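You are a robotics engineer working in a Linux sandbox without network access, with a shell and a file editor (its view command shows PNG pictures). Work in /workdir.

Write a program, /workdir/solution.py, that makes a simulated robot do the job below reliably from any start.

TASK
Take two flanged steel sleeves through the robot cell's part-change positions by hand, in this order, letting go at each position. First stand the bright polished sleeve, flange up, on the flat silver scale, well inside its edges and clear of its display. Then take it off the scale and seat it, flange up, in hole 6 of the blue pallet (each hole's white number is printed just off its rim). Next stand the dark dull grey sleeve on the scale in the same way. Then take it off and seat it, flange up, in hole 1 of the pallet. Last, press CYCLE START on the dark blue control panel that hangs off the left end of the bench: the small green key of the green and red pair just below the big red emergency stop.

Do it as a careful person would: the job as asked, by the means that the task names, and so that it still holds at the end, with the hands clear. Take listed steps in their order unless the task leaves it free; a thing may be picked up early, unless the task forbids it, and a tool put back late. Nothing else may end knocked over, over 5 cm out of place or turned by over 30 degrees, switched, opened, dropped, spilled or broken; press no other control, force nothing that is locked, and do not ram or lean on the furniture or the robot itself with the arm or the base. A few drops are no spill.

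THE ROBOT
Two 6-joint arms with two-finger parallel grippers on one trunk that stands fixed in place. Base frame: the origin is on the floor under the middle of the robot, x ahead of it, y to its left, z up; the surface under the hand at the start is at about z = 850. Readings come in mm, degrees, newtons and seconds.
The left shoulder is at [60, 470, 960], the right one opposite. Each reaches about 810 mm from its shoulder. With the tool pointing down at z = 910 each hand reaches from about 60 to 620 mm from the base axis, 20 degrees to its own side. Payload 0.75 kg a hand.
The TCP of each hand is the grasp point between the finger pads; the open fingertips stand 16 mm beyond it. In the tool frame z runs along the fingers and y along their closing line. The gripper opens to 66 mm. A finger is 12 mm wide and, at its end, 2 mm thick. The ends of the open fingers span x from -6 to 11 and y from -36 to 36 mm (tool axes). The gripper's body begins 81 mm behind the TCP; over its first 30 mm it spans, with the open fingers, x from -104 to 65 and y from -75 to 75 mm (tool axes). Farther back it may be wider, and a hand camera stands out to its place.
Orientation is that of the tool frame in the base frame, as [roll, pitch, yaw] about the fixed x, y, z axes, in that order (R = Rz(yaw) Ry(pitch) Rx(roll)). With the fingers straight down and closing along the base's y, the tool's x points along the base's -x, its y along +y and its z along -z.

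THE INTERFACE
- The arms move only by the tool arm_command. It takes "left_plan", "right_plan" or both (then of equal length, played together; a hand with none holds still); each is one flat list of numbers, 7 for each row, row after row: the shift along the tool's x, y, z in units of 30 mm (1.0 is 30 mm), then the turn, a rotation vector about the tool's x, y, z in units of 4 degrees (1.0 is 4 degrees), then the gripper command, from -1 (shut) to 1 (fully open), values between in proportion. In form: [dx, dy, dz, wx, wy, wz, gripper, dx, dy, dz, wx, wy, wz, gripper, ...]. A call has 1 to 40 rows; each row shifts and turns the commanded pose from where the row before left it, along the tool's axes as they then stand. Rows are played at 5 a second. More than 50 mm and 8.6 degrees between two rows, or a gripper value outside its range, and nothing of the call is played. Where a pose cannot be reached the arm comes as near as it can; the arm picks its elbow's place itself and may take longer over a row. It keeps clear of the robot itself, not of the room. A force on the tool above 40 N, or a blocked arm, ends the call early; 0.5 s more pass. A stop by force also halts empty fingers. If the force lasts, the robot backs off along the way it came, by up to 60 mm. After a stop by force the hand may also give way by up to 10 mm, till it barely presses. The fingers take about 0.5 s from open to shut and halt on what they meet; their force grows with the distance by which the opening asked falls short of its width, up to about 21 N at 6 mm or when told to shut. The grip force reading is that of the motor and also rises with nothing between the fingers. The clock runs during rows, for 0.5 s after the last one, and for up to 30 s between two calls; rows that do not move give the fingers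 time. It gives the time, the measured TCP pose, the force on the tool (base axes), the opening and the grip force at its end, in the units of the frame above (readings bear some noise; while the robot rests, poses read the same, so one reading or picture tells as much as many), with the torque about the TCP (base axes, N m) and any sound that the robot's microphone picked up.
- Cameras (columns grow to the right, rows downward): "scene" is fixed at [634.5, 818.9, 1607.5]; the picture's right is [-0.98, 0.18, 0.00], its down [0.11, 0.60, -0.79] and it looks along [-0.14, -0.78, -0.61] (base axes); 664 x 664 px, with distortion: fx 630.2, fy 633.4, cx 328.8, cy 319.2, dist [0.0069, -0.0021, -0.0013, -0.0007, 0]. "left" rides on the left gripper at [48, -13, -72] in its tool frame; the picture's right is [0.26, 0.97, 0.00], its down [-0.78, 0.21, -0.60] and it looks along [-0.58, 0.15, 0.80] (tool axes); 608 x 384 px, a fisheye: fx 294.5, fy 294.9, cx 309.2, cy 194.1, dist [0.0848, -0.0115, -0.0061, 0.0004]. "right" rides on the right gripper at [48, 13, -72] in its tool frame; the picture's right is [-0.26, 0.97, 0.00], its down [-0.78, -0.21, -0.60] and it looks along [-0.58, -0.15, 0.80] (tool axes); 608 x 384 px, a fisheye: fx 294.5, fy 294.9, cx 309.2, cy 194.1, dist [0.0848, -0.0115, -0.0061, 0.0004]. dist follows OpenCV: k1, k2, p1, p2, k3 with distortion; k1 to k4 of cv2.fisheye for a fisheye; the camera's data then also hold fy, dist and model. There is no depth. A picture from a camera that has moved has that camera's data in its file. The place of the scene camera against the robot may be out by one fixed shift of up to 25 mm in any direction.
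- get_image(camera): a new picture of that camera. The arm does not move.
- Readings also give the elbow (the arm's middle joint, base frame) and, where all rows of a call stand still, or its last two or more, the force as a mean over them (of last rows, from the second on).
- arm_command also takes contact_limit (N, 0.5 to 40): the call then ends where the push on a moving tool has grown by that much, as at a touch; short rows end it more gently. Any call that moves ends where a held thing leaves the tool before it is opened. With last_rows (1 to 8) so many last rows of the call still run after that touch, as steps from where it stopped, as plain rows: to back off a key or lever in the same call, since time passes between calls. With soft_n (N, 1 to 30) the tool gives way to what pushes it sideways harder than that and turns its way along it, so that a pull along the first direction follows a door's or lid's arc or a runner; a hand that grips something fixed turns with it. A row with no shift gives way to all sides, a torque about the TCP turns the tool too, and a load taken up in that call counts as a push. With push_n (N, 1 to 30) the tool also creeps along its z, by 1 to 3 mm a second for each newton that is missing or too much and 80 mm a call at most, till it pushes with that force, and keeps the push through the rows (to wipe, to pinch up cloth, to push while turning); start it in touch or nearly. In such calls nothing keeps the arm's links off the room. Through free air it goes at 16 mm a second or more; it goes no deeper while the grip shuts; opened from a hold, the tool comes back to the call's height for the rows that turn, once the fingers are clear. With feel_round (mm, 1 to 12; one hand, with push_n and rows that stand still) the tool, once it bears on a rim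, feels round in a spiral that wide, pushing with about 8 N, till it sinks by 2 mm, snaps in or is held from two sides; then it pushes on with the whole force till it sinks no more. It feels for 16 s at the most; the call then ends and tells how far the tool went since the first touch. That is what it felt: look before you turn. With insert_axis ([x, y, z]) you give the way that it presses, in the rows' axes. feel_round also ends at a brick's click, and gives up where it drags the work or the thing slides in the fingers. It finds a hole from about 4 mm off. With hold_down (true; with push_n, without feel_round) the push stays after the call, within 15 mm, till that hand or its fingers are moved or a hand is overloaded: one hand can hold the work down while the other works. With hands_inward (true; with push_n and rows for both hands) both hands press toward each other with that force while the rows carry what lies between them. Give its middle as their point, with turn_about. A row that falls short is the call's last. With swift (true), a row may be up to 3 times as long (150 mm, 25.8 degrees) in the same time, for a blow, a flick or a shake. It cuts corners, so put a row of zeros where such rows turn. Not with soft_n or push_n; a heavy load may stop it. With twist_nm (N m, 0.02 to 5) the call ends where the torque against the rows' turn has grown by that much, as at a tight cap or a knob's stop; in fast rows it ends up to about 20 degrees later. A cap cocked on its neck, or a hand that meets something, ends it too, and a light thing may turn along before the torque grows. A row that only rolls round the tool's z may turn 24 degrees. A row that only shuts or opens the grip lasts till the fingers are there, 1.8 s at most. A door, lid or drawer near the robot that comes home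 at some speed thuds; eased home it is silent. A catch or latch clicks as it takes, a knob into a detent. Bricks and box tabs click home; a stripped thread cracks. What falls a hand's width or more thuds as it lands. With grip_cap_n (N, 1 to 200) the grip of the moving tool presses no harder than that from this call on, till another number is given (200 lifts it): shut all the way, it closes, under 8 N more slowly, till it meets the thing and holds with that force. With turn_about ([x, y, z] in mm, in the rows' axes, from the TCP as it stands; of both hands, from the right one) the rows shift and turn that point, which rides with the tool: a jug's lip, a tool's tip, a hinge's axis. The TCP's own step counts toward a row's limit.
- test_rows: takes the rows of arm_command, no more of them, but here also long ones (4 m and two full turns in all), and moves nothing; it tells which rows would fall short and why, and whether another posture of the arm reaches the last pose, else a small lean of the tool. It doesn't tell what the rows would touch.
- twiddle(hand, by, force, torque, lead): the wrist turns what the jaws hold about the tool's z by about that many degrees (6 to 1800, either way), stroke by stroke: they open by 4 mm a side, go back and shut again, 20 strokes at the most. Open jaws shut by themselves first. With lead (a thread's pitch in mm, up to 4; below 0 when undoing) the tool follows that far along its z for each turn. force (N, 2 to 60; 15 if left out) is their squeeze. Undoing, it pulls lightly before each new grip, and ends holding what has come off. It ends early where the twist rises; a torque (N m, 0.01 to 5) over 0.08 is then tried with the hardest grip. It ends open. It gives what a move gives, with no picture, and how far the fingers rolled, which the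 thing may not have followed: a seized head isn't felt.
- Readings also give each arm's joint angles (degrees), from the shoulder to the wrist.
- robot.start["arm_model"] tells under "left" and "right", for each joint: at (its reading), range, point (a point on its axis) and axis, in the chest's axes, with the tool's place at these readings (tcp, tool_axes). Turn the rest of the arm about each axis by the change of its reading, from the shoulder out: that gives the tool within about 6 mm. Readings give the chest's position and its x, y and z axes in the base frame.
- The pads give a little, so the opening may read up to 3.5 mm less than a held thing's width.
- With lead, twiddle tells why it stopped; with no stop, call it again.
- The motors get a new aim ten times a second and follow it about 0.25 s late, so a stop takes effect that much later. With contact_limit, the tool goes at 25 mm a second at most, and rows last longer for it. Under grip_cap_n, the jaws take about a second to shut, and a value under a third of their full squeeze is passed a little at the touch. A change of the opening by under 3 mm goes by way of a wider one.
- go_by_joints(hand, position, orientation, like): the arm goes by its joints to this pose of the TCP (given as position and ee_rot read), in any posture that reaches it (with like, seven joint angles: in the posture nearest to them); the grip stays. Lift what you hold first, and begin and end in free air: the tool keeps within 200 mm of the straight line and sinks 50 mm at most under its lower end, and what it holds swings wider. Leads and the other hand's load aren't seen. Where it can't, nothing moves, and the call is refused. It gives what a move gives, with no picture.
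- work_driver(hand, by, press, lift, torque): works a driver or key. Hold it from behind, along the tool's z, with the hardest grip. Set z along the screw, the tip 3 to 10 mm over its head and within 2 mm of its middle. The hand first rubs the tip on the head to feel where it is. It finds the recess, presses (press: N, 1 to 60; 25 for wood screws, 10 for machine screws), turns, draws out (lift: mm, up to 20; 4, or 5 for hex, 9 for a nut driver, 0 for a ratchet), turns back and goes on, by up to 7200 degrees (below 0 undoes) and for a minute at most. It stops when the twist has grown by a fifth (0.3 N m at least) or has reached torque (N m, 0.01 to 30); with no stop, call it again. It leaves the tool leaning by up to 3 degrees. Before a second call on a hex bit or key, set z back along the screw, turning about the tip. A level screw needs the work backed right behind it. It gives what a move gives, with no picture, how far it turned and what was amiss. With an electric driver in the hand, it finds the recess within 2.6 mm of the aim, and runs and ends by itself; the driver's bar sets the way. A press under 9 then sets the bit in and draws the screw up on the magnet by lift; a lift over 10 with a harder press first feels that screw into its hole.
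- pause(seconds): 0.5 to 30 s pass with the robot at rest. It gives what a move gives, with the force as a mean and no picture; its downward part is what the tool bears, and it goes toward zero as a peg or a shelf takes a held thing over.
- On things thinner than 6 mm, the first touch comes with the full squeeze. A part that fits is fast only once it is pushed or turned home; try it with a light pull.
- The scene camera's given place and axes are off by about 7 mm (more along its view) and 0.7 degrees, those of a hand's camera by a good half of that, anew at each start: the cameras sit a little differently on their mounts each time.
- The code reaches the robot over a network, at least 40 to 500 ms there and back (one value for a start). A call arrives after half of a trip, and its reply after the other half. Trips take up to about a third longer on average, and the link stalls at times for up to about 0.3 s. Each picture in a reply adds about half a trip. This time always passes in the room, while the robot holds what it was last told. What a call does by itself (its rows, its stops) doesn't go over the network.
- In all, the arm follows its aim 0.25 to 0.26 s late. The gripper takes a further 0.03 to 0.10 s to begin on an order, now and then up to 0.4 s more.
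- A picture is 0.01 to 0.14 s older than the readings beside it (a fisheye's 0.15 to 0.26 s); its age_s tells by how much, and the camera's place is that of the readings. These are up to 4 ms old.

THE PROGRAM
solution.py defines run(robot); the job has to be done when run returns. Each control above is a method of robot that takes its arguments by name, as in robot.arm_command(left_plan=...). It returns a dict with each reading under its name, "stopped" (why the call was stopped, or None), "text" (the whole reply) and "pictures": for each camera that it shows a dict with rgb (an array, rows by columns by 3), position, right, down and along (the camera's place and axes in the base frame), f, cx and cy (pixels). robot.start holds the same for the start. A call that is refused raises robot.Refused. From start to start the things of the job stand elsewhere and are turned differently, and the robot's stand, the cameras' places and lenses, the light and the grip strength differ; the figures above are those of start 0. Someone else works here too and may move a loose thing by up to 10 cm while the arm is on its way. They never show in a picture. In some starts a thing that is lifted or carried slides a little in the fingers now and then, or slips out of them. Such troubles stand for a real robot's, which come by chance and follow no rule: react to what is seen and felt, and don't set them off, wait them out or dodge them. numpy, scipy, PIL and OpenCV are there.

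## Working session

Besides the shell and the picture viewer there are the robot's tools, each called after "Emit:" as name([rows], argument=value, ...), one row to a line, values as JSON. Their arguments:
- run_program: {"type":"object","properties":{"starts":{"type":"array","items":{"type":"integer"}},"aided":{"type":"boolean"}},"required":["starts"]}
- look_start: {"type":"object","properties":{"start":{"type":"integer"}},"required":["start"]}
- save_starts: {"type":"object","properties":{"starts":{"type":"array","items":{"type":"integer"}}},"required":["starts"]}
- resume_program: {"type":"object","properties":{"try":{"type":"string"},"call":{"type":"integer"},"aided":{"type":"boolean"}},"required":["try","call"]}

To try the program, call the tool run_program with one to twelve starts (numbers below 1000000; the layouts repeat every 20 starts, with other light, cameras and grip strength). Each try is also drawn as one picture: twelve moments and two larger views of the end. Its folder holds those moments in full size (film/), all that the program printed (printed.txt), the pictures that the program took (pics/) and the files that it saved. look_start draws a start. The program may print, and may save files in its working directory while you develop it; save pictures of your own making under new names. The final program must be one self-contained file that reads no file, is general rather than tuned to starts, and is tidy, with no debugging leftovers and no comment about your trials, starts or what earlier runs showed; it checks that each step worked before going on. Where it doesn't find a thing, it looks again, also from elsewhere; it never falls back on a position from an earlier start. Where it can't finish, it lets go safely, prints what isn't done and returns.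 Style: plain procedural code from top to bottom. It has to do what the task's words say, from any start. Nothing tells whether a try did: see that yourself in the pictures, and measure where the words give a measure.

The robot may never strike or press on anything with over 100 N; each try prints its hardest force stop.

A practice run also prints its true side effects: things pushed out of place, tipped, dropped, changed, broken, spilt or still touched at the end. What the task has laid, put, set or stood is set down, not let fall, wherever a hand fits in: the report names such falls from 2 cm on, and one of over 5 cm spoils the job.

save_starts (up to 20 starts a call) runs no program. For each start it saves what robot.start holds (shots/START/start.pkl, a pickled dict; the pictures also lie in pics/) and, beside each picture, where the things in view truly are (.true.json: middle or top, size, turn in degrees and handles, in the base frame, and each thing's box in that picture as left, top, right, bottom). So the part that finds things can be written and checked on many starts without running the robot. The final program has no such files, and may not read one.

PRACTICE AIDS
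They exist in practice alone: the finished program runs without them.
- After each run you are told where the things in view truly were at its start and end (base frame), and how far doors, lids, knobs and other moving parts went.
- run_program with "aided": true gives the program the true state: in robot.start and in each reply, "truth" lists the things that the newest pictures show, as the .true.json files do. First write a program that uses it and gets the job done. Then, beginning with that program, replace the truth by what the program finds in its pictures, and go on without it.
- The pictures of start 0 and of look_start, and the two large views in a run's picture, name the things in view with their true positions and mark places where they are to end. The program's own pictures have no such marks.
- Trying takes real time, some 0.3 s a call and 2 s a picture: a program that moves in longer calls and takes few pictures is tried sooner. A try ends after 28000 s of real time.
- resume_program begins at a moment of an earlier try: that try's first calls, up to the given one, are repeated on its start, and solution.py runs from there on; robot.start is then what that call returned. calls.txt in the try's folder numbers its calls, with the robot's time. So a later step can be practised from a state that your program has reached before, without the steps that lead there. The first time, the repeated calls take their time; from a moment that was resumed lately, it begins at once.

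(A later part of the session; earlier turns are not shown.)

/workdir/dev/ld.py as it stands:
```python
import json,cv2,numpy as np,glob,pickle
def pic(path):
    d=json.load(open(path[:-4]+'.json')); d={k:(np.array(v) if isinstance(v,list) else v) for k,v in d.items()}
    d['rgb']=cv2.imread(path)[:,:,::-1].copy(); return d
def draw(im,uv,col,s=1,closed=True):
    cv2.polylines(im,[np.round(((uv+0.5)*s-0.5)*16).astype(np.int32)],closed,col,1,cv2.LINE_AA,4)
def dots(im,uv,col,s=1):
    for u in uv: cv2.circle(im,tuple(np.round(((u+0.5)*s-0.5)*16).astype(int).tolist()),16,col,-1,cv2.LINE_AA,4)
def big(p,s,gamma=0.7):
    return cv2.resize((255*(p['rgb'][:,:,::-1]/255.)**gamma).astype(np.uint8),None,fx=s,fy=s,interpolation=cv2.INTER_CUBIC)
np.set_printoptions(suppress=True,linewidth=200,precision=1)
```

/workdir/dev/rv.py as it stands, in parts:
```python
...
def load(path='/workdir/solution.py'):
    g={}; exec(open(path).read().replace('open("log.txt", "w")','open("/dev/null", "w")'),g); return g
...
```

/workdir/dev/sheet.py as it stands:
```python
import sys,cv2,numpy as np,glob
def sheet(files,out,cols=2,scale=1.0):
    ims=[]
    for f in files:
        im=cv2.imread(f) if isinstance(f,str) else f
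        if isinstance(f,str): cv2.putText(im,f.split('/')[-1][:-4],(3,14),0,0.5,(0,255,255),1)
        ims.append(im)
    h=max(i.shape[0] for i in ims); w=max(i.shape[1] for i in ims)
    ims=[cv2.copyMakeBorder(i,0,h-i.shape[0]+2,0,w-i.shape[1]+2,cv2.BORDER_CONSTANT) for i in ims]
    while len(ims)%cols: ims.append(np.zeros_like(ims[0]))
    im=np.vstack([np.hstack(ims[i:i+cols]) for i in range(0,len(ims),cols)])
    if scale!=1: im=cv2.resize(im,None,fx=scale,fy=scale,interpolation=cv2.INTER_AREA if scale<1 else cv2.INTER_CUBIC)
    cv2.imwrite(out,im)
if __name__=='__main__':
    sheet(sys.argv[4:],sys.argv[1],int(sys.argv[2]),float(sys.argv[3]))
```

```bash
cd /workdir && cat dev/mot.py
```

```text
WRIST_TO_TCP = 200.0
# Distances from shoulder to wrist. On an arm that is nearly straight, the joints' friction reads as a
# large force on the tool, and the more so under load.
STRAIGHT_ARM, ARM_LIMIT, EASY_REACH, LOADED_LIMIT, LOADED_REACH = 606.0, 590.0, 575.0, 552.0, 522.0
GRASP_POINT = np.array([3.0, 0.0, 2.0])
LEVEL = np.array([1.0, 1.0, 0.0])


class Unfinished(Exception):
    pass


def tool_axes(heading, tilt):
    """The fingers lean from straight down by tilt toward heading, and close on a level line."""
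    return turn([0, 0, heading]) @ turn([0, -tilt, 0]) @ np.diag([-1.0, 1.0, -1.0])


def righting(axis):
    """The smallest turn that makes axis point up."""
    normal = np.cross(axis, UP)
    return turn(np.degrees(np.arctan2(np.linalg.norm(normal), axis[2])) * unit(normal + 1e-12))


def take_readings(arm, reply):
    hand = arm["hand"]
    arm["p"] = np.array(reply[hand + "_position"], float) + arm["shift"]
    arm["R"] = arm["twist"] @ Rotation.from_euler("xyz", reply[hand + "_ee_rot"], degrees=True).as_matrix()
    arm["opening"], arm["joints"] = reply[hand + "_grip_width"], reply[hand + "_joint angles"]
    arm["force"] = np.array(reply[hand + "_wrist_force"], float)
    arm["clicked"] = any(line.startswith("heard") and "click" in line for line in reply["text"].splitlines())


def make_arm(robot, hand):
    """twist and shift turn the motors' readings into the pose that the camera shows; aim is the commanded pose."""
    start = robot.start
    arm = dict(robot=robot, hand=hand, twist=np.eye(3), shift=np.zeros(3), grip=1.0, held=None, parked=True,
               limit=ARM_LIMIT, shoulder=np.add(start["arm_model"][hand]["point"][1], start["chest position"]))
    take_readings(arm, start)
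    arm["aim_p"], arm["aim_R"] = arm["p"], arm["R"]
    arm["mount"] = calibrate_camera(hand, start["pictures"][hand])
    return arm


def wrist_of(arm, p, motor_R):
    return p - WRIST_TO_TCP * motor_R[:, 2] - arm["shoulder"]


def within_reach(arm, p, motor_R):
    """The nearest place to p, at its height, that leaves the elbow a little bent."""
    wrist = wrist_of(arm, p, motor_R)
    excess = np.hypot(*wrist[:2]) - np.sqrt(max(arm["limit"] ** 2 - wrist[2] ** 2, 1.0))
    return p - max(excess, 0.0) * unit(wrist * LEVEL)


def facing(arm, p, R):
    """R turned about the vertical so that the wrist need not bend sideways to hold it at p."""
    outward = unit((p - arm["shoulder"]) * LEVEL)
    sideways = arm["twist"] @ np.cross(UP, outward)
    R = turn((heading_of(sideways) - heading_of(R[:, 1])) * UP) @ R
    lean, off = R[:, 2] @ outward, R[:, 2] @ sideways
    return turn(-np.degrees(off * lean / (lean ** 2 + 0.03)) * UP) @ R


def leaning(arm, p, tilt):
    return facing(arm, p, tool_axes(0, tilt))


def tilt_to_reach(arm, p, reach=EASY_REACH):
    """How far the fingers have to lean outward for the tool to get to p."""
    tilts = np.arange(0.0, 76.0)
    wrist = wrist_of(arm, p, np.zeros((3, 3)))
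    outward = unit(wrist * LEVEL)
    fingers = np.outer(np.sin(np.radians(tilts)), outward) - np.outer(np.cos(np.radians(tilts)), UP)
    reached = np.linalg.norm(wrist - WRIST_TO_TCP * fingers @ arm["twist"], axis=1) < reach
    return tilts[reached.argmax()] if reached.any() else np.inf


def halted(arm, reason):
    """After a stop, the commanded pose is where the tool has got to."""
    if reason:
        dbg("STOPPED", reason[:90], arm["p"], arm["force"])  # DBG
        arm["aim_p"], arm["aim_R"] = arm["p"], arm["twist"].T @ arm["R"]
    return reason


def go_by_joints(arm, p, motor_R):
    """Commands a pose by way of the joints, which also passes where the wrist is straight. Tells what stopped it."""
    like = [*arm["joints"][:4], 0.0, arm["joints"][5], 0.0]
    angles = Rotation.from_matrix(motor_R).as_euler("xyz", degrees=True)
    try:
        reply = arm["robot"].go_by_joints(hand=arm["hand"], position=(p - arm["shift"]).tolist(),
                                          orientation=angles.tolist(), like=like)
    except arm["robot"].Refused as reason:
        return halted(arm, f"refused: {reason}")
    take_readings(arm, reply)
    dbg_call(arm, reply, p, motor_R)  # DBG
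    arm["aim_p"], arm["aim_R"] = p, motor_R
    return halted(arm, reply["stopped"])


def rows_to(arm, goal_p, goal_R, speed):
    """Rows that ease the commanded pose to a goal, at most speed mm a row, and the place where they end."""
    rows, p, R = [], arm["aim_p"], arm["aim_R"]
    way, swing = goal_p - p, turn_of(R.T @ goal_R)
    count = int(np.ceil(1.3 * max(np.linalg.norm(way) / speed, np.linalg.norm(swing) / min(5, speed / 3), 0.1)))
    for t in np.linspace(0, 1, count + 1)[1:]:
        t -= 0.6 * np.sin(2 * np.pi * t) / (2 * np.pi)
        next_R = arm["aim_R"] @ turn(t * swing)
        next_p = within_reach(arm, arm["aim_p"] + t * way, next_R)
        rows.append([*(R.T @ (next_p - p) / 30), *(turn_of(R.T @ next_R) / 4), arm["grip"]])
        p, R = next_p, next_R
    return rows, p


def steer(arm, poses, speed, still=1):
    """Leads the commanded pose through the poses. Tells what stopped it, if anything."""
    for goal_p, goal_R in poses:
        rows, end = rows_to(arm, goal_p, goal_R, speed)
        rows += [[0, 0, 0, 0, 0, 0, arm["grip"]]] * still
        for first in range(0, len(rows), 40):
            plan = [float(value) for row in rows[first:first + 40] for value in row]
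            reply = arm["robot"].arm_command(**{arm["hand"] + "_plan": plan})
            take_readings(arm, reply)
            dbg_call(arm, reply, end, goal_R)  # DBG
            fell_short = "out of reach" in reply["text"]
            if fell_short: dbg("SHORT", reply["stopped"], [l for l in reply["text"].splitlines() if "out of reach" in l], arm["joints"])  # DBG
            stopped = halted(arm, reply["stopped"]) or fell_short and go_by_joints(arm, end, goal_R)
            if stopped:
                return stopped
            if fell_short:
                break
        arm["aim_p"], arm["aim_R"] = end, goal_R
    return None


def travel(arm, poses, speed=25.0):
    """A move through free air; the aim lies above the poses by as much as the arm sags."""
    arm["parked"] = False
    return steer(arm, [(p + 9 * UP, arm["twist"].T @ R) for p, R in poses], speed)


def turned_aim(arm, swing):
    return arm["twist"].T @ turn(swing) @ arm["twist"] @ arm["aim_R"]


def nudge(arm, shift, swing=(0, 0, 0), speed=6.0):
    return steer(arm, [(arm["aim_p"] + shift, turned_aim(arm, swing))], speed)


def turn_to(arm, R):
    return turn_of(R @ arm["R"].T)


def settle(arm, p, R, level=0.8, height=1.5, angle=0.8, tries=8):
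    """Corrects the aim till the readings are at the pose, coming from above, since a shoulder that has to rise again
    sticks. Tells whether they got there."""
    for attempt in range(tries + 1):
        shift, swing = p - arm["p"], turn_to(arm, R)
        if np.hypot(*shift[:2]) < level and abs(shift[2]) < height and np.linalg.norm(swing) < angle:
            dbg("   settled", attempt, shift, "lag", arm["p"] - arm["aim_p"])  # DBG
            return True
        if attempt == tries or nudge(arm, shift + min(8.0, 0.2 * np.linalg.norm(shift)) * UP, swing):
            dbg("   NOT settled", shift, swing, "lag", arm["p"] - arm["aim_p"])  # DBG
            return False


def go_over(arm, p, R):
    """Takes the empty hand to a pose, crossing the bench high enough to pass over what stands on it."""
    height = max(p[2], BENCH_Z + 150)
    rise = [(arm["p"] * LEVEL + height * UP, arm["R"])] if arm["p"][2] < height - 20 else []
    if np.linalg.norm((p - arm["p"]) * LEVEL) < 60:
        return travel(arm, [(p, R)])
    return travel(arm, rise + [(p * LEVEL + height * UP, R), (p, R)])


def swing_to(arm, p, R):
    """Takes the empty hand through free air to a pose for which the wrist has to bend the other way."""
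    arm["parked"] = False
    return go_by_joints(arm, p + 9 * UP, arm["twist"].T @ R)


def park(arm):
    if not arm["parked"]:
        move = go_over if arm["R"][2, 2] < -0.3 else swing_to
        move(arm, arm["shoulder"] + [240, 0, 190], tool_axes(0, 0))
        arm["parked"] = True


def set_grip(arm, value):
    arm["grip"] = value
    return steer(arm, [(arm["aim_p"], arm["aim_R"])], 6.0, still=2)


def look(arm):
    hand = arm["hand"]
    picture = arm["robot"].get_image(camera=hand)["pictures"][hand]
    dbg_look(arm)  # DBG
    return hand_view(hand, picture, arm["mount"], arm["opening"], arm["twist"], arm["shift"])


def hover(arm, p, distance, tilt=10.0):
    """Takes the hand to where its camera sees p between the fingers, about distance mm beyond them."""
    for tilt in np.arange(tilt, 60, 5):
        R = leaning(arm, p, tilt)
        place = p - R @ [-0.15 * distance, 0, distance]
        if tilt_to_reach(arm, place) <= tilt:
            break
    go_over(arm, place, R)


def look_at(arm, p, distance, tilt=10.0):
    hover(arm, p, distance, tilt)
    return look(arm)


def correct_twist(arm, view, correction, fits):
    """Turns the arm's idea of its tool, and with it the view and what was found in it."""
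    arm["twist"], arm["R"] = correction @ arm["twist"], correction @ arm["R"]
    view["tool_R"] = correction @ view["tool_R"]
    for pose in [view] + fits:
        pose["p"], pose["R"] = view["tool_p"] + correction @ (pose["p"] - view["tool_p"]), correction @ pose["R"]


def correct_shift(arm, view, shift):
    for pose, keys in ((arm, ("shift", "p", "aim_p", "shoulder")), (view, ("p", "tool_p"))):
        for key in keys:
            pose[key] = pose[key] + shift
```

```bash
cd /workdir && cat dev/why.py dev/chk.py; ls runs/030_start5014 | head; ls runs/030_start5014/pics | wc -l; ls runs/030_start5014/pics | tr '\n' ' '; cat runs/030_start5014/printed.txt; head -c 1500 runs/030_start5014/calls.txt
```

```text
import sys,glob,os,cv2; sys.path.insert(0,'/workdir/dev')
from sheet import sheet
ims=[]
for d in sys.argv[1:]:
    F=sorted(glob.glob(d+'/pics/*.png'),key=lambda f:int(os.path.basename(f).split('_')[0]))
    for i,f in enumerate(F):
        n=int(os.path.basename(f).split('_')[0])
        if 'scene' in f and n>1:
            for g in F[i-2:i+1]:
                im=cv2.imread(g)
                im=cv2.resize(im[150:400,230:626],(304,192),interpolation=cv2.INTER_AREA) if 'scene' in g else cv2.resize(im,(304,192),interpolation=cv2.INTER_AREA)
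                cv2.putText(im,d[-4:]+' '+os.path.basename(g)[:-4],(3,14),0,0.5,(0,255,255),1); ims.append(im)
sheet(ims,'/workdir/dev/z.png',3)
import sys,glob,json,os; sys.path[:0]=['/workdir/dev','/workdir']
from ld import *; from sheet import sheet
from solution import *
from multiprocessing import Pool
def truth_scale(n):
    for f in glob.glob(f'/workdir/shots/{n%20}/pics/*.true.json'):
        T=json.load(open(f)); T=T if isinstance(T,list) else [t for v in T.values() if isinstance(v,list) for t in v if isinstance(t,dict)]
        for t in T:
            if t['name']=='bench scale pan': return np.array(t.get('top',t.get('centre')))-[18,0,0]
def one(d):
    S=truth_scale(int(d.split('start')[1])); out=[]
    mounts={h:calibrate_camera(h,pic(f'{d}/pics/000_{h}.png')) for h in SIDE}
    for f in sorted(glob.glob(d+'/pics/*.png')):
        h=f[:-4].split('_')[-1]
        if h=='scene' or '/000_' in f: continue
        v=hand_view(h,pic(f),mounts[h],66)
        ahead=v['tool_p']+v['tool_R'][:,2]*70
        if np.abs(ahead-S-[18,0,0])[:2].max()>75 or not 95<v['tool_p'][2]-S[2]<175: continue
        fl=[x for x in find_flanges(v,S+[18,0,62],70,(-8,0,8),2) if upright(x)]
        if not fl or np.linalg.norm(fl[0]['p']-v['tool_p'])<55: continue
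        x=fl[0]; bright=flange_brightness(v,x); correct=dict(twist=np.eye(3),R=np.eye(3)); correct_twist(correct,v,righting(x['R'][:,2]),[x]); hide_sleeve(v,x['p'],x['R'])
        s=clearest([fit_scale(v,np.array([S[0],S[1],x['p'][2]-62])+g,np.eye(3)) for g in level_grid(24,8)])
        if not well_seen(s,0.6,17): continue
        o=(x['p']-s['p'])@s['R']-[18,0,0]
        out.append((int(os.path.basename(f)[:3]),h,o,bright,f,project(v,x['p'])))
    return out
if __name__=='__main__':
    ims=[]
    for d,out in zip(sys.argv[1:],Pool(8).map(one,sys.argv[1:])):
        groups=[]
        for r in out:
            if not groups or r[0]-groups[-1][-1][0]>45: groups.append([])
            groups[-1].append(r)
        print(d[-4:],' | '.join('call %d %s off %+.0f %+.0f h %.0f grey %.0f'%(g[0][0],g[0][1][0],*g[0][2],g[0][3]) for g in groups))
        for g in groups:
            im=cv2.resize(cv2.imread(g[0][4]),None,fx=0.5,fy=0.5,interpolation=cv2.INTER_AREA); cv2.putText(im,f'{d[-4:]} {g[0][0]}',(3,14),0,0.5,(0,255,255),1); ims.append(im)
    sheet(ims,'/workdir/dev/z.png',4)
calls.txt
film
film.png
pics
printed.txt
solution.py
140
000_left.json 000_left.png 000_right.json 000_right.png 000_scene.json 000_scene.png 001_scene.json 001_scene.png 005_right.json 005_right.png 010_right.json 010_right.png 018_left.json 018_left.png 022_left.json 022_left.png 026_left.json 026_left.png 030_left.json 030_left.png 034_left.json 034_left.png 060_scene.json 060_scene.png 064_right.json 064_right.png 069_right.json 069_right.png 077_left.json 077_left.png 081_left.json 081_left.png 086_left.json 086_left.png 089_left.json 089_left.png 093_left.json 093_left.png 096_left.json 096_left.png 100_left.json 100_left.png 107_right.json 107_right.png 114_left.json 114_left.png 117_left.json 117_left.png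 127_right.json 127_right.png 133_scene.json 133_scene.png 136_right.json 136_right.png 141_right.json 141_right.png 148_left.json 148_left.png 151_left.json 151_left.png 154_left.json 154_left.png 158_left.json 158_left.png 161_left.json 161_left.png 164_left.json 164_left.png 168_left.json 168_left.png 175_right.json 175_right.png 181_left.json 181_left.png 184_left.json 184_left.png 188_left.json 188_left.png 191_left.json 191_left.png 194_left.json 194_left.png 213_scene.json 213_scene.png 216_right.json 216_right.png 220_right.json 220_right.png 227_left.json 227_left.png 230_left.json 230_left.png 233_left.json 233_left.png 237_left.json 237_left.png 240_left.json 240_left.png 243_left.json 243_left.png 246_left.json 246_left.png 253_right.json 253_right.png 259_left.json 259_left.png 263_left.json 263_left.png 266_left.json 266_left.png 268_left.json 268_left.png 273_scene.json 273_scene.png 276_right.json 276_right.png 280_right.json 280_right.png 287_left.json 287_left.png 290_left.json 290_left.png 293_left.json 293_left.png 296_left.json 296_left.png 299_left.json 299_left.png 303_left.json 303_left.png 306_left.json 306_left.png 312_right.json 312_right.png 319_left.json 319_left.png 322_left.json 322_left.png 325_left.json 325_left.png Stopped, because a sleeve was found neither standing nor lying where a hand can pick it up. Not done: stand the polished sleeve on the scale; seat the polished sleeve in hole 6; stand the dull sleeve on the scale; seat the dull sleeve in hole 1; check both seats; press CYCLE START.
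1 0.4 s get_image
2 7.8 s arm_command
3 8.9 s arm_command
4 9.2 s get_image
5 12.0 s arm_command
6 15.0 s arm_command
7 16.2 s arm_command
8 16.4 s get_image
9 18.3 s arm_command
10 22.5 s arm_command
11 23.7 s arm_command
12 27.4 s arm_command
13 28.6 s arm_command
14 28.9 s get_image
15 34.3 s arm_command
16 35.5 s arm_command
17 35.8 s get_image
18 40.0 s arm_command
19 41.2 s arm_command
20 41.5 s get_image
21 45.9 s arm_command
22 47.0 s arm_command
23 47.3 s get_image
24 51.2 s arm_command
25 53.0 s arm_command
26 53.3 s get_image
27 56.9 s arm_command
28 58.0 s arm_command
29 59.6 s arm_command
30 60.9 s arm_command
31 62.3 s arm_command
32 63.7 s arm_command
33 65.0 s arm_command
34 66.4 s arm_command
35 67.8 s arm_command
36 69.1 s arm_command
37 70.5 s arm_command
38 74.2 s arm_command
39 75.3 s arm_command
40 77.1 s arm_command
41 79.5 s arm_command
42 81.8 s arm_command
43 83.8 s arm_command
44 88.8 s arm_command
45 90.0 s arm_command
46 90.2 s get_image
47 97.5 s arm_command
48 98.7 s arm_command
49 99.0 s get_image
50 101.3 s arm_command
51 104.5 s arm_command
52 105.6 s arm_command
53 105.9 s get_image
54 107.8 s arm_command
55 112.0 s arm_command
56 113.1 s arm_command
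57 117.5 s arm_command
58 118.7 s arm_command
59 119.0 s get_image
60 125.6 s arm_command
61 126.8 s arm_command
62 127.0 s get_image
63 130.1 s arm_command
64 132.7 s arm_command
65 133.8 s arm_command
66 134.1 s get_image
67 137.7 s arm_command
68 138.9 s arm_command
69 139.2 s get_image
70 14
```

```bash
cd /workdir && cat dev/sheet.py; python3 - <<'E'
import sys,cv2; sys.path.insert(0,'dev')
from sheet import sheet
d='runs/030_start5014/pics/'
ims=[]
for n in ['026_left','030_left','034_left','060_scene','081_left','086_left','114_left','117_left','127_right']:
    im=cv2.imread(d+n+'.png')
    if 'scene' in n: im=cv2.resize(im[150:400,230:626],(608,384))
    cv2.putText(im,n,(3,14),0,0.5,(0,255,255),1); ims.append(cv2.resize(im,None,fx=.8,fy=.8,interpolation=cv2.INTER_AREA))
sheet(ims,'dev/z.png',3)
E
```

```text
import sys,cv2,numpy as np,glob
def sheet(files,out,cols=2,scale=1.0):
    ims=[]
    for f in files:
        im=cv2.imread(f) if isinstance(f,str) else f
        if isinstance(f,str): cv2.putText(im,f.split('/')[-1][:-4],(3,14),0,0.5,(0,255,255),1)
        ims.append(im)
    h=max(i.shape[0] for i in ims); w=max(i.shape[1] for i in ims)
    ims=[cv2.copyMakeBorder(i,0,h-i.shape[0]+2,0,w-i.shape[1]+2,cv2.BORDER_CONSTANT) for i in ims]
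    while len(ims)%cols: ims.append(np.zeros_like(ims[0]))
    im=np.vstack([np.hstack(ims[i:i+cols]) for i in range(0,len(ims),cols)])
    if scale!=1: im=cv2.resize(im,None,fx=scale,fy=scale,interpolation=cv2.INTER_AREA if scale<1 else cv2.INTER_CUBIC)
    cv2.imwrite(out,im)
if __name__=='__main__':
    sheet(sys.argv[4:],sys.argv[1],int(sys.argv[2]),float(sys.argv[3]))
```

View /workdir/dev/z.png

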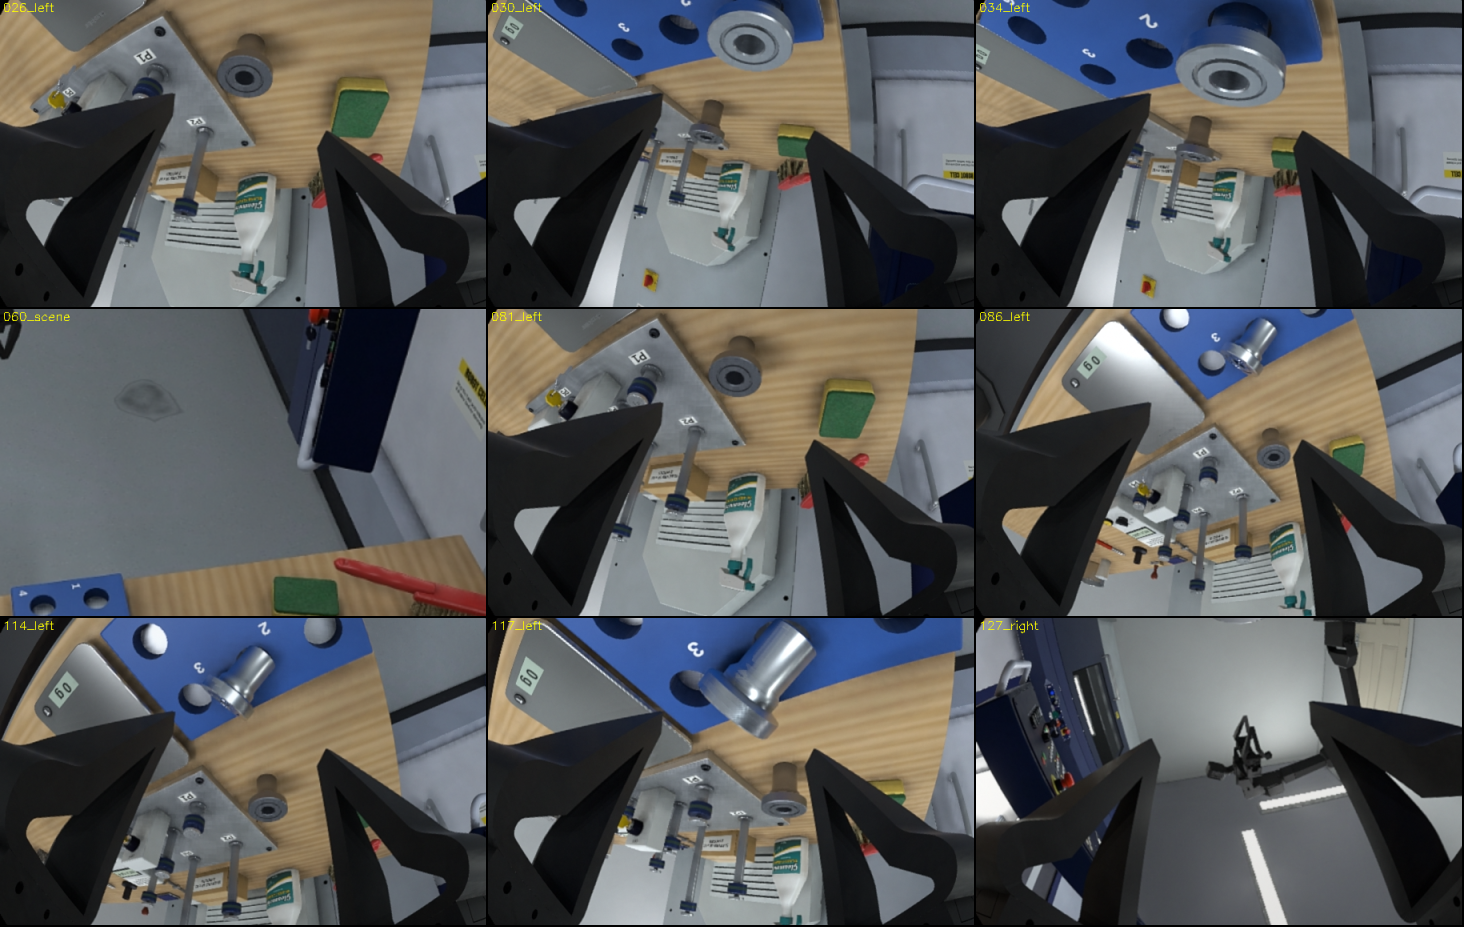

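```bash
cd /workdir && cat runs/030_start5014/pics/127_right.json | head -c 900; echo; cat runs/030_start5014/pics/117_left.json | head -c 900; echo; sed -n 26,45p runs/030_start5014/calls.txt | tr '\n' ';'; echo; sed -n 92,125p runs/030_start5014/calls.txt | tr '\n' ';'; cat dev/dbg.py; cat dev/build.sh; cat dev/ln.sh
```

```text
{"position": [405.1, -44.6, 930.6], "right": [-0.9794, -0.1644, 0.1172], "down": [0.1819, -0.4661, 0.8659], "along": [-0.0878, 0.8693, 0.4864], "f": 294.5, "cx": 309.2, "cy": 194.1, "fy": 294.9, "dist": [0.0848, -0.0115, -0.0061, 0.0004], "model": "fisheye", "age_s": 0.161}
{"position": [304.4, 152.8, 1023.2], "right": [0.5975, 0.7931, -0.1187], "down": [0.4252, -0.1877, 0.8854], "along": [0.6799, -0.5794, -0.4494], "f": 294.5, "cx": 309.2, "cy": 194.1, "fy": 294.9, "dist": [0.0848, -0.0115, -0.0061, 0.0004], "model": "fisheye", "age_s": 0.21}
26 53.3 s get_image;27 56.9 s arm_command;28 58.0 s arm_command;29 59.6 s arm_command;30 60.9 s arm_command;31 62.3 s arm_command;32 63.7 s arm_command;33 65.0 s arm_command;34 66.4 s arm_command;35 67.8 s arm_command;36 69.1 s arm_command;37 70.5 s arm_command;38 74.2 s arm_command;39 75.3 s arm_command;40 77.1 s arm_command;41 79.5 s arm_command;42 81.8 s arm_command;43 83.8 s arm_command;44 88.8 s arm_command;45 90.0 s arm_command;
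92 189.2 s get_image;93 193.5 s arm_command;94 198.5 s arm_command;95 199.7 s arm_command;96 206.2 s arm_command;97 207.6 s arm_command;98 212.0 s arm_command;99 216.3 s arm_command;100 216.6 s get_image;101 219.0 s arm_command;102 223.4 s arm_command;103 227.8 s arm_command;104 230.6 s go_by_joints;105 230.9 s get_image;106 238.2 s arm_command;107 239.4 s arm_command;108 239.7 s get_image;109 242.1 s arm_command;110 245.2 s arm_command;111 246.4 s arm_command;112 246.6 s get_image;113 248.5 s arm_command;114 252.7 s arm_command;115 253.9 s arm_command;116 258.2 s arm_command;117 259.4 s arm_command;118 259.7 s get_image;119 266.1 s arm_command;120 267.3 s arm_command;121 267.6 s get_image;122 271.1 s arm_command;123 272.3 s arm_command;124 272.6 s get_image;125 275.8 s arm_command;

np.set_printoptions(suppress=True, precision=1, linewidth=200)  # DBG
LOG = []  # DBG
def dbg(*a):  # DBG
    LOG.append(" ".join("%.2f" % x if isinstance(x, (float, np.floating)) else str(x) for x in a))  # DBG
    open("log.txt", "w").write("\n".join(LOG) + "\n")  # DBG
LOOKS = []  # DBG
def dbg_look(arm):  # DBG
    import pickle  # DBG
    LOOKS.append({k: arm[k] for k in ("hand", "mount", "opening", "twist", "shift", "held")})  # DBG
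    pickle.dump(LOOKS, open("looks.pkl", "wb"))  # DBG
    dbg("  [look %d %s]" % (len(LOOKS) - 1, arm["hand"]))  # DBG
def fs(f):  # DBG
    return "None" if f is None else "%s %s sh %.2f n %d" % (f["p"], turn_of(f["R"]), f["share"], f["seen"]) + "".join(" %s %.3f" % (k, f[k]) for k in ("rings", "match", "display", "shine") if k in f)  # DBG
CALLS = []  # DBG
def dbg_call(arm, reply, p, R):  # DBG
    import pickle  # DBG
    arm["text"] = reply["text"]  # DBG
    h = arm["hand"]  # DBG
    CALLS.append(dict(hand=h, q=reply[h + "_joint angles"], F=arm["force"], held=arm["held"] is not None, p=arm["p"] - arm["shift"], aim=p - arm["shift"], aim_R=R, t=reply["time"], stopped=reply["stopped"], line=len(LOG)))  # DBG
    pickle.dump(CALLS, open("calls.pkl", "wb"))  # DBG
    for l in reply["text"].splitlines():  # DBG
        if any(w in l.lower() for w in ("sound", "heard", "click", "thud")): dbg("SOUND", l[:200])  # DBG
def dbg_truth(arm):  # DBG
    if "truth" in arm["robot"].start:  # DBG
        t = [(t["name"][0], t["centre"], t["tilt"]) for t in arm["robot"].get_image(camera="scene")["truth"] if "sleeve" in t["name"]]  # DBG
        dbg("EVENT  true", t, "tool tilt", np.degrees(np.arccos(-arm["R"][2, 2])), "open", arm["opening"])  # DBG
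#!/bin/sh
# build.sh        -> solution.py with logging;  build.sh final -> without
cd /workdir
if [ "$1" = final ]; then cat dev/vis.py dev/vis2.py dev/vis3.py dev/mot.py dev/job.py | grep -v '# DBG$' > solution.py
else cat dev/vis.py dev/vis2.py dev/vis3.py dev/dbg.py dev/mot.py dev/job.py > solution.py; fi
python3 dev/lint.py; python3 -c "import ast;ast.parse(open('solution.py').read())"
#!/bin/sh
# ln.sh dir from to [drop]
sed -n "$2,$3p" $1/log.txt | sed 's/  */ /g; s/\[ /[/g; s/ \]/]/g' | grep -Ev "${4:-^ settled}" | awk '/\[look/{printf "%s", $2" "; next} {print}' | cut -c1-125
```

View /workdir/runs/030_start5014/film.png

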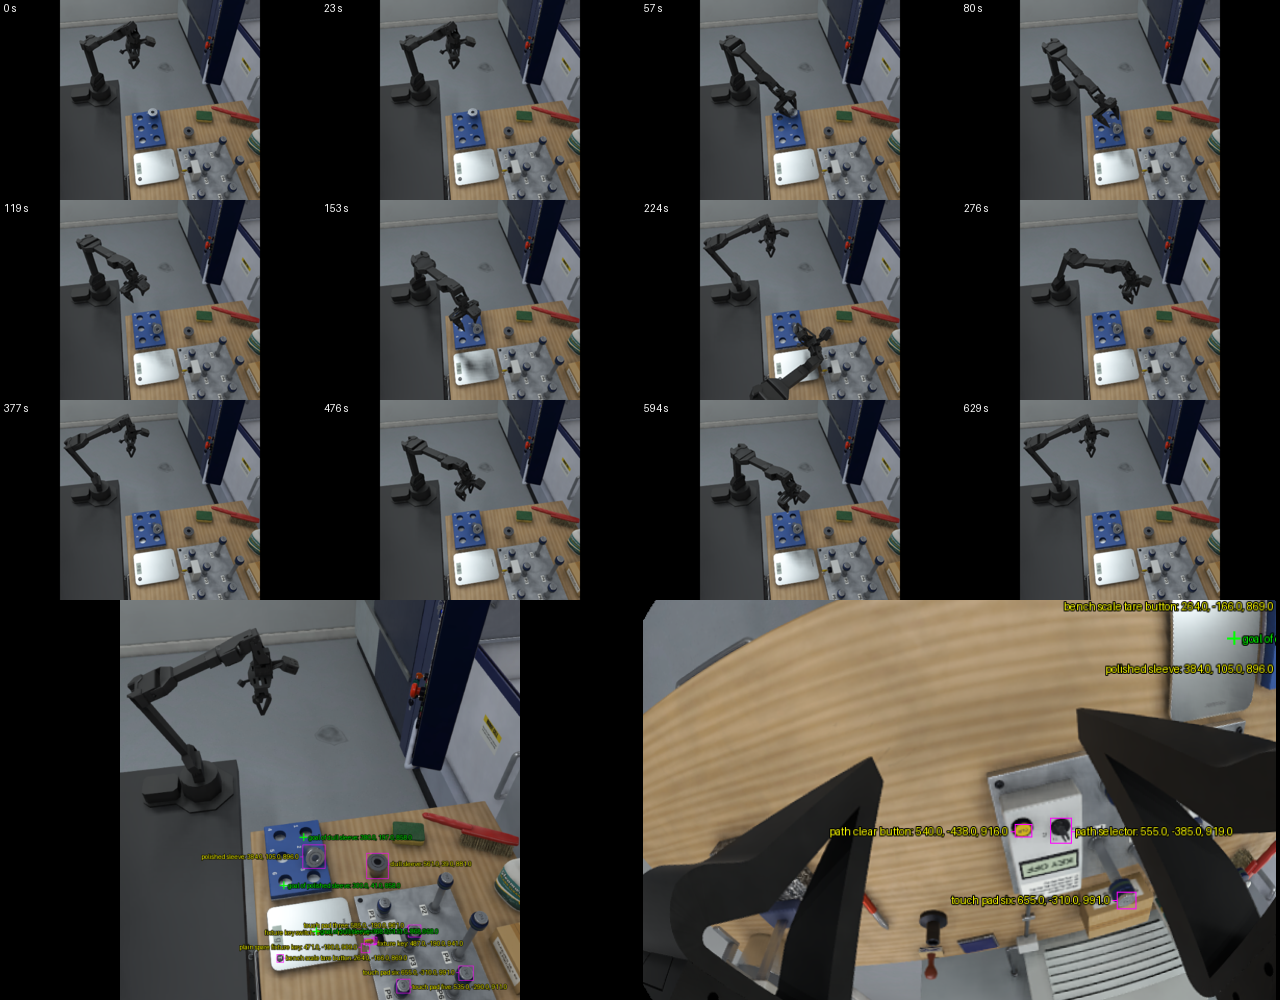

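```bash
cd /workdir && python3 - <<'E'
import sys,cv2,json,numpy as np; sys.path.insert(0,'dev')
from sheet import sheet
d='runs/030_start5014/pics/'
ims=[]
for n in ['184_left','188_left','191_left','194_left','263_left','266_left','268_left','322_left','325_left']:
    im=cv2.imread(d+n+'.png'); j=json.load(open(d+n+'.json'))
    z=-0.6*np.array(j['down'])+0.8*np.array(j['along']); print(n,j['position'],z.round(2))
    cv2.putText(im,n,(3,14),0,0.5,(0,255,255),1); ims.append(cv2.resize(im,None,fx=.8,fy=.8,interpolation=cv2.INTER_AREA))
sheet(ims,'dev/z.png',3)
E
sed -n 146,172p runs/030_start5014/calls.txt | tr '\n' ';'; echo;  sed -n 208,232p runs/030_start5014/calls.txt | tr '\n' ';'; echo; tail -n 18 runs/030_start5014/calls.txt | tr '\n' ';'
```

```text
184_left [302.2, 156.8, 1024.7] [ 0.3  -0.35 -0.89]
188_left [296.4, 67.4, 1094.1] [ 0.35  0.4  -0.85]
191_left [306.0, 58.1, 1002.9] [ 0.35  0.41 -0.84]
194_left [313.6, 63.1, 990.6] [ 0.34  0.41 -0.84]
263_left [302.8, 240.3, 1112.8] [ 0.09 -0.1  -0.99]
266_left [310.1, 40.2, 1105.9] [ 0.18 -0.27 -0.95]
268_left [306.8, 68.8, 990.3] [ 0.26 -0.38 -0.89]
322_left [303.9, 238.8, 1112.0] [ 0.09 -0.1  -0.99]
325_left [307.3, 52.3, 1093.3] [ 0.22 -0.34 -0.91]
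146 318.6 s arm_command;147 319.8 s arm_command;148 320.0 s get_image;149 328.4 s arm_command;150 328.7 s get_image;151 333.3 s arm_command;152 334.5 s arm_command;153 335.6 s arm_command;154 335.9 s get_image;155 341.6 s arm_command;156 343.1 s arm_command;157 343.6 s get_image;158 346.1 s arm_command;159 346.4 s get_image;160 349.5 s arm_command;161 350.9 s arm_command;162 352.2 s arm_command;163 353.4 s arm_command;164 354.8 s arm_command;165 356.0 s arm_command;166 357.1 s arm_command;167 358.3 s arm_command;168 359.7 s arm_command;169 362.2 s arm_command;170 364.6 s arm_command;171 366.4 s arm_command;172 367.5 s arm_command;
208 438.7 s get_image;209 441.3 s arm_command;210 447.1 s arm_command;211 448.3 s arm_command;212 451.6 s arm_command;213 452.8 s arm_command;214 453.1 s get_image;215 455.8 s arm_command;216 459.2 s arm_command;217 460.3 s arm_command;218 465.3 s arm_command;219 466.5 s arm_command;220 466.7 s get_image;221 475.5 s arm_command;222 476.6 s arm_command;223 476.9 s get_image;224 486.0 s arm_command;225 487.1 s arm_command;226 487.4 s get_image;227 494.0 s arm_command;228 494.3 s get_image;229 498.4 s arm_command;230 504.2 s arm_command;231 505.4 s arm_command;232 505.6 s get_image;
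267 580.2 s arm_command;268 581.4 s arm_command;269 581.7 s get_image;270 584.3 s arm_command;271 587.7 s arm_command;272 588.8 s arm_command;273 593.8 s arm_command;274 595.0 s arm_command;275 595.2 s get_image;276 603.9 s arm_command;277 605.1 s arm_command;278 605.4 s get_image;279 614.3 s arm_command;280 615.5 s arm_command;281 615.7 s get_image;282 622.2 s arm_command;283 628.0 s arm_command;284 629.1 s arm_command;
```

View /workdir/dev/z.png

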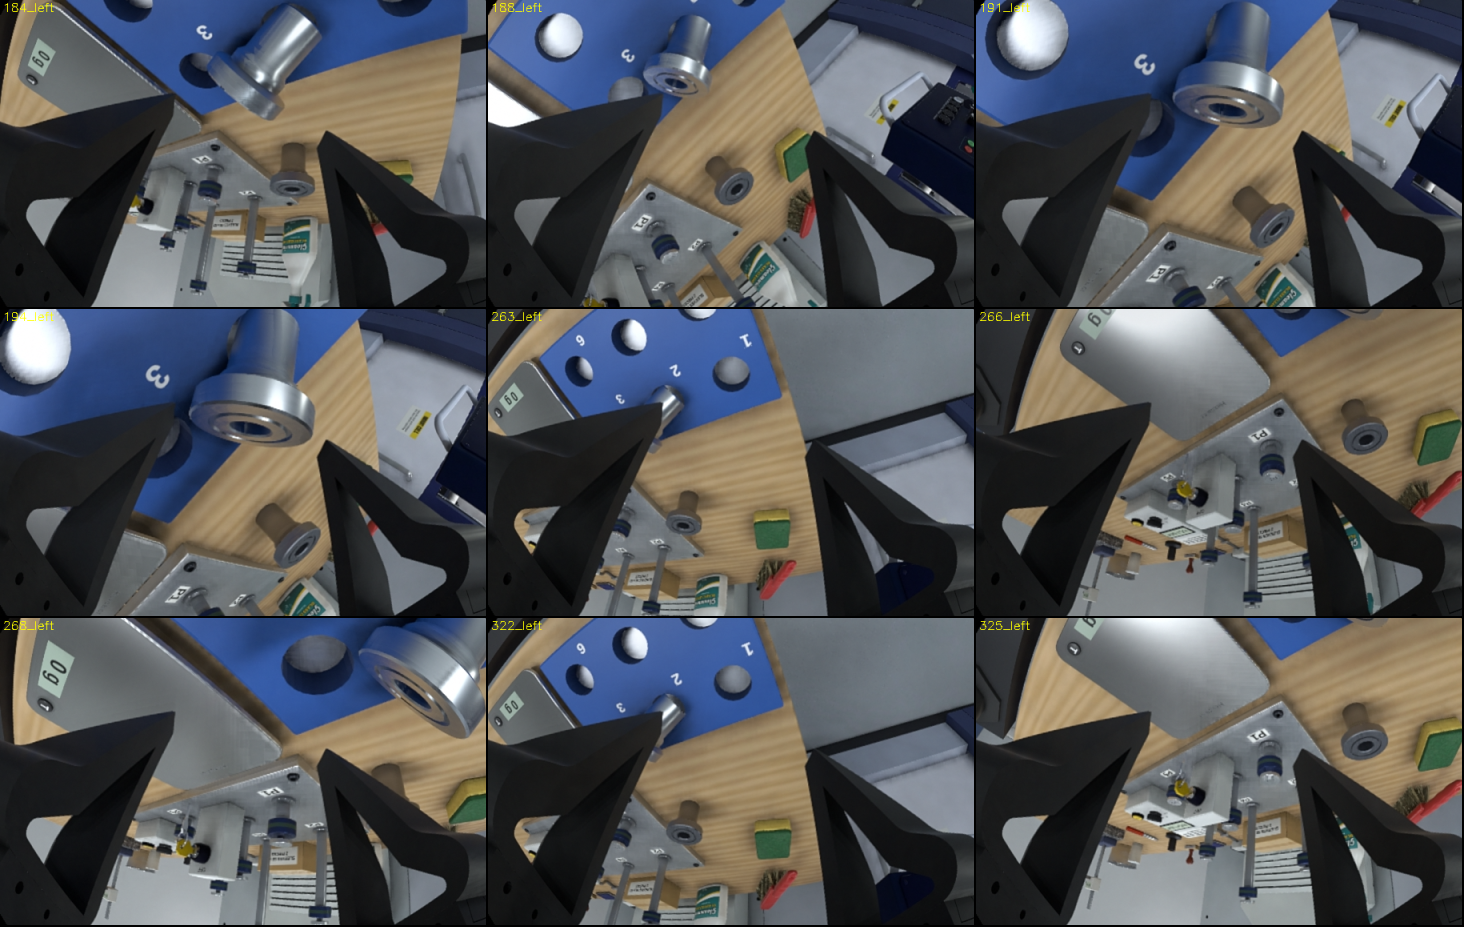

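```bash
cd /workdir && for d in runs/030_*; do echo $d $(wc -l < $d/calls.txt) $(ls $d/pics/*scene.png | wc -l); done; OMP_NUM_THREADS=1 python3 dev/chk.py runs/030_* | cut -c1-200; python3 dev/why.py runs/030_start50{06,07,08,09,10,11,12,18,19}
```

```text
runs/030_start5006 339 2
runs/030_start5007 457 3
runs/030_start5008 398 2
runs/030_start5009 302 2
runs/030_start5010 366 2
runs/030_start5011 386 2
runs/030_start5012 755 4
runs/030_start5014 284 6
runs/030_start5018 383 3
runs/030_start5019 348 3
5006 call 116 r off -14 +4 h 60 grey 86 | call 244 l off -27 +28 h 60 grey 90
5007 call 173 r off +1 +4 h 62 grey 126 | call 345 r off -16 +2 h 60 grey 91
5008 call 116 r off +2 +3 h 60 grey 152 | call 304 r off -13 +4 h 60 grey 92
5009 call 110 r off +3 +2 h 61 grey 121 | call 209 l off -28 +21 h 60 grey 94
5010 call 119 r off +4 +2 h 61 grey 101 | call 284 r off +2 +2 h 60 grey 85
5011 call 122 r off +3 +3 h 61 grey 119 | call 290 r off +2 +2 h 60 grey 81
5012 call 173 r off +1 +1 h 60 grey 125 | call 686 r off -12 +3 h 60 grey 88
5014 
5018 call 112 r off +0 +1 h 61 grey 106 | call 311 r off +2 -0 h 61 grey 84
5019 call 140 r off +2 +2 h 61 grey 123 | call 274 r off +1 +2 h 61 grey 95
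```

View /workdir/dev/z.png

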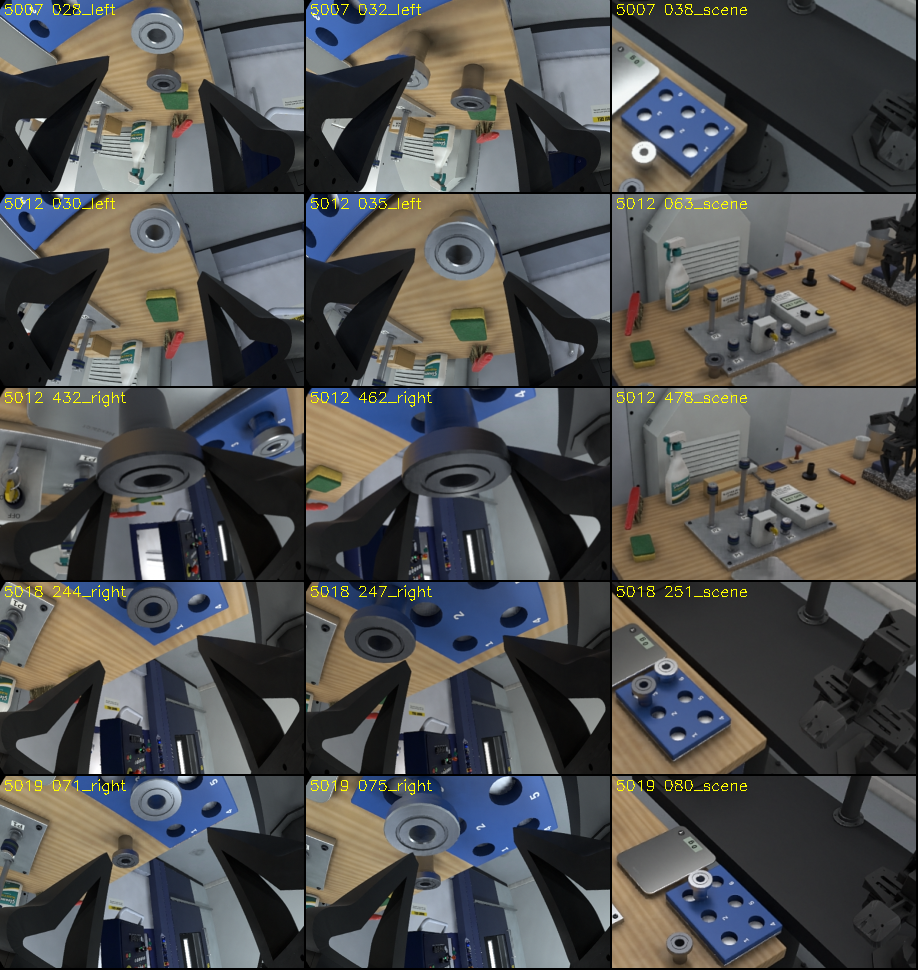

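```bash
cd /workdir && sh dev/build.sh && cat dev/sm.py | head -40
```

```text
import sys,re
for d in sys.argv[1:]:
    o=d.split('_')[-1]+': '; L=open(d+'/log.txt').read().splitlines()
    for i,l in enumerate(L):
        l=re.sub(r'\s+',' ',l).strip()
        if l.startswith('PLAN'):
            m=re.search(r'PLAN (\w+) .*\] (\w+) -> (\w+) (\d+)\.\d+ \[.*?\] (\w+) (None|\[)',l)
            o+=' %s:%s%s>%s'%(m[1][0],m[3][0],m[4],m[5][0] if m[6]=='None' else 'slide')
        elif l.startswith('NOW') and 'False' in l: o+='(FAIL@%d)'%i
        elif l.startswith('STOPPED'): o+='[SLIP]' if 'left the tool' in l else '!'
        elif l.startswith('SHORT'): o+='~'
        elif l.startswith('PUT BACK'): o+='[back@%d]'%i
        elif l.startswith('pallet scene') and i>3: o+=' SURVEY@%d'%i
        elif l.startswith('clicked'): o+=' key:'+l[8]
        elif l.startswith('short') and abs(float(l.split()[1]))>5: o+='{%.0f}'%float(l.split()[1])
        elif l.startswith('NOT settled'): o+='.'
        elif l.startswith('EVENT'): o+=' <%s>'%l[6:40]
    print(o)
```

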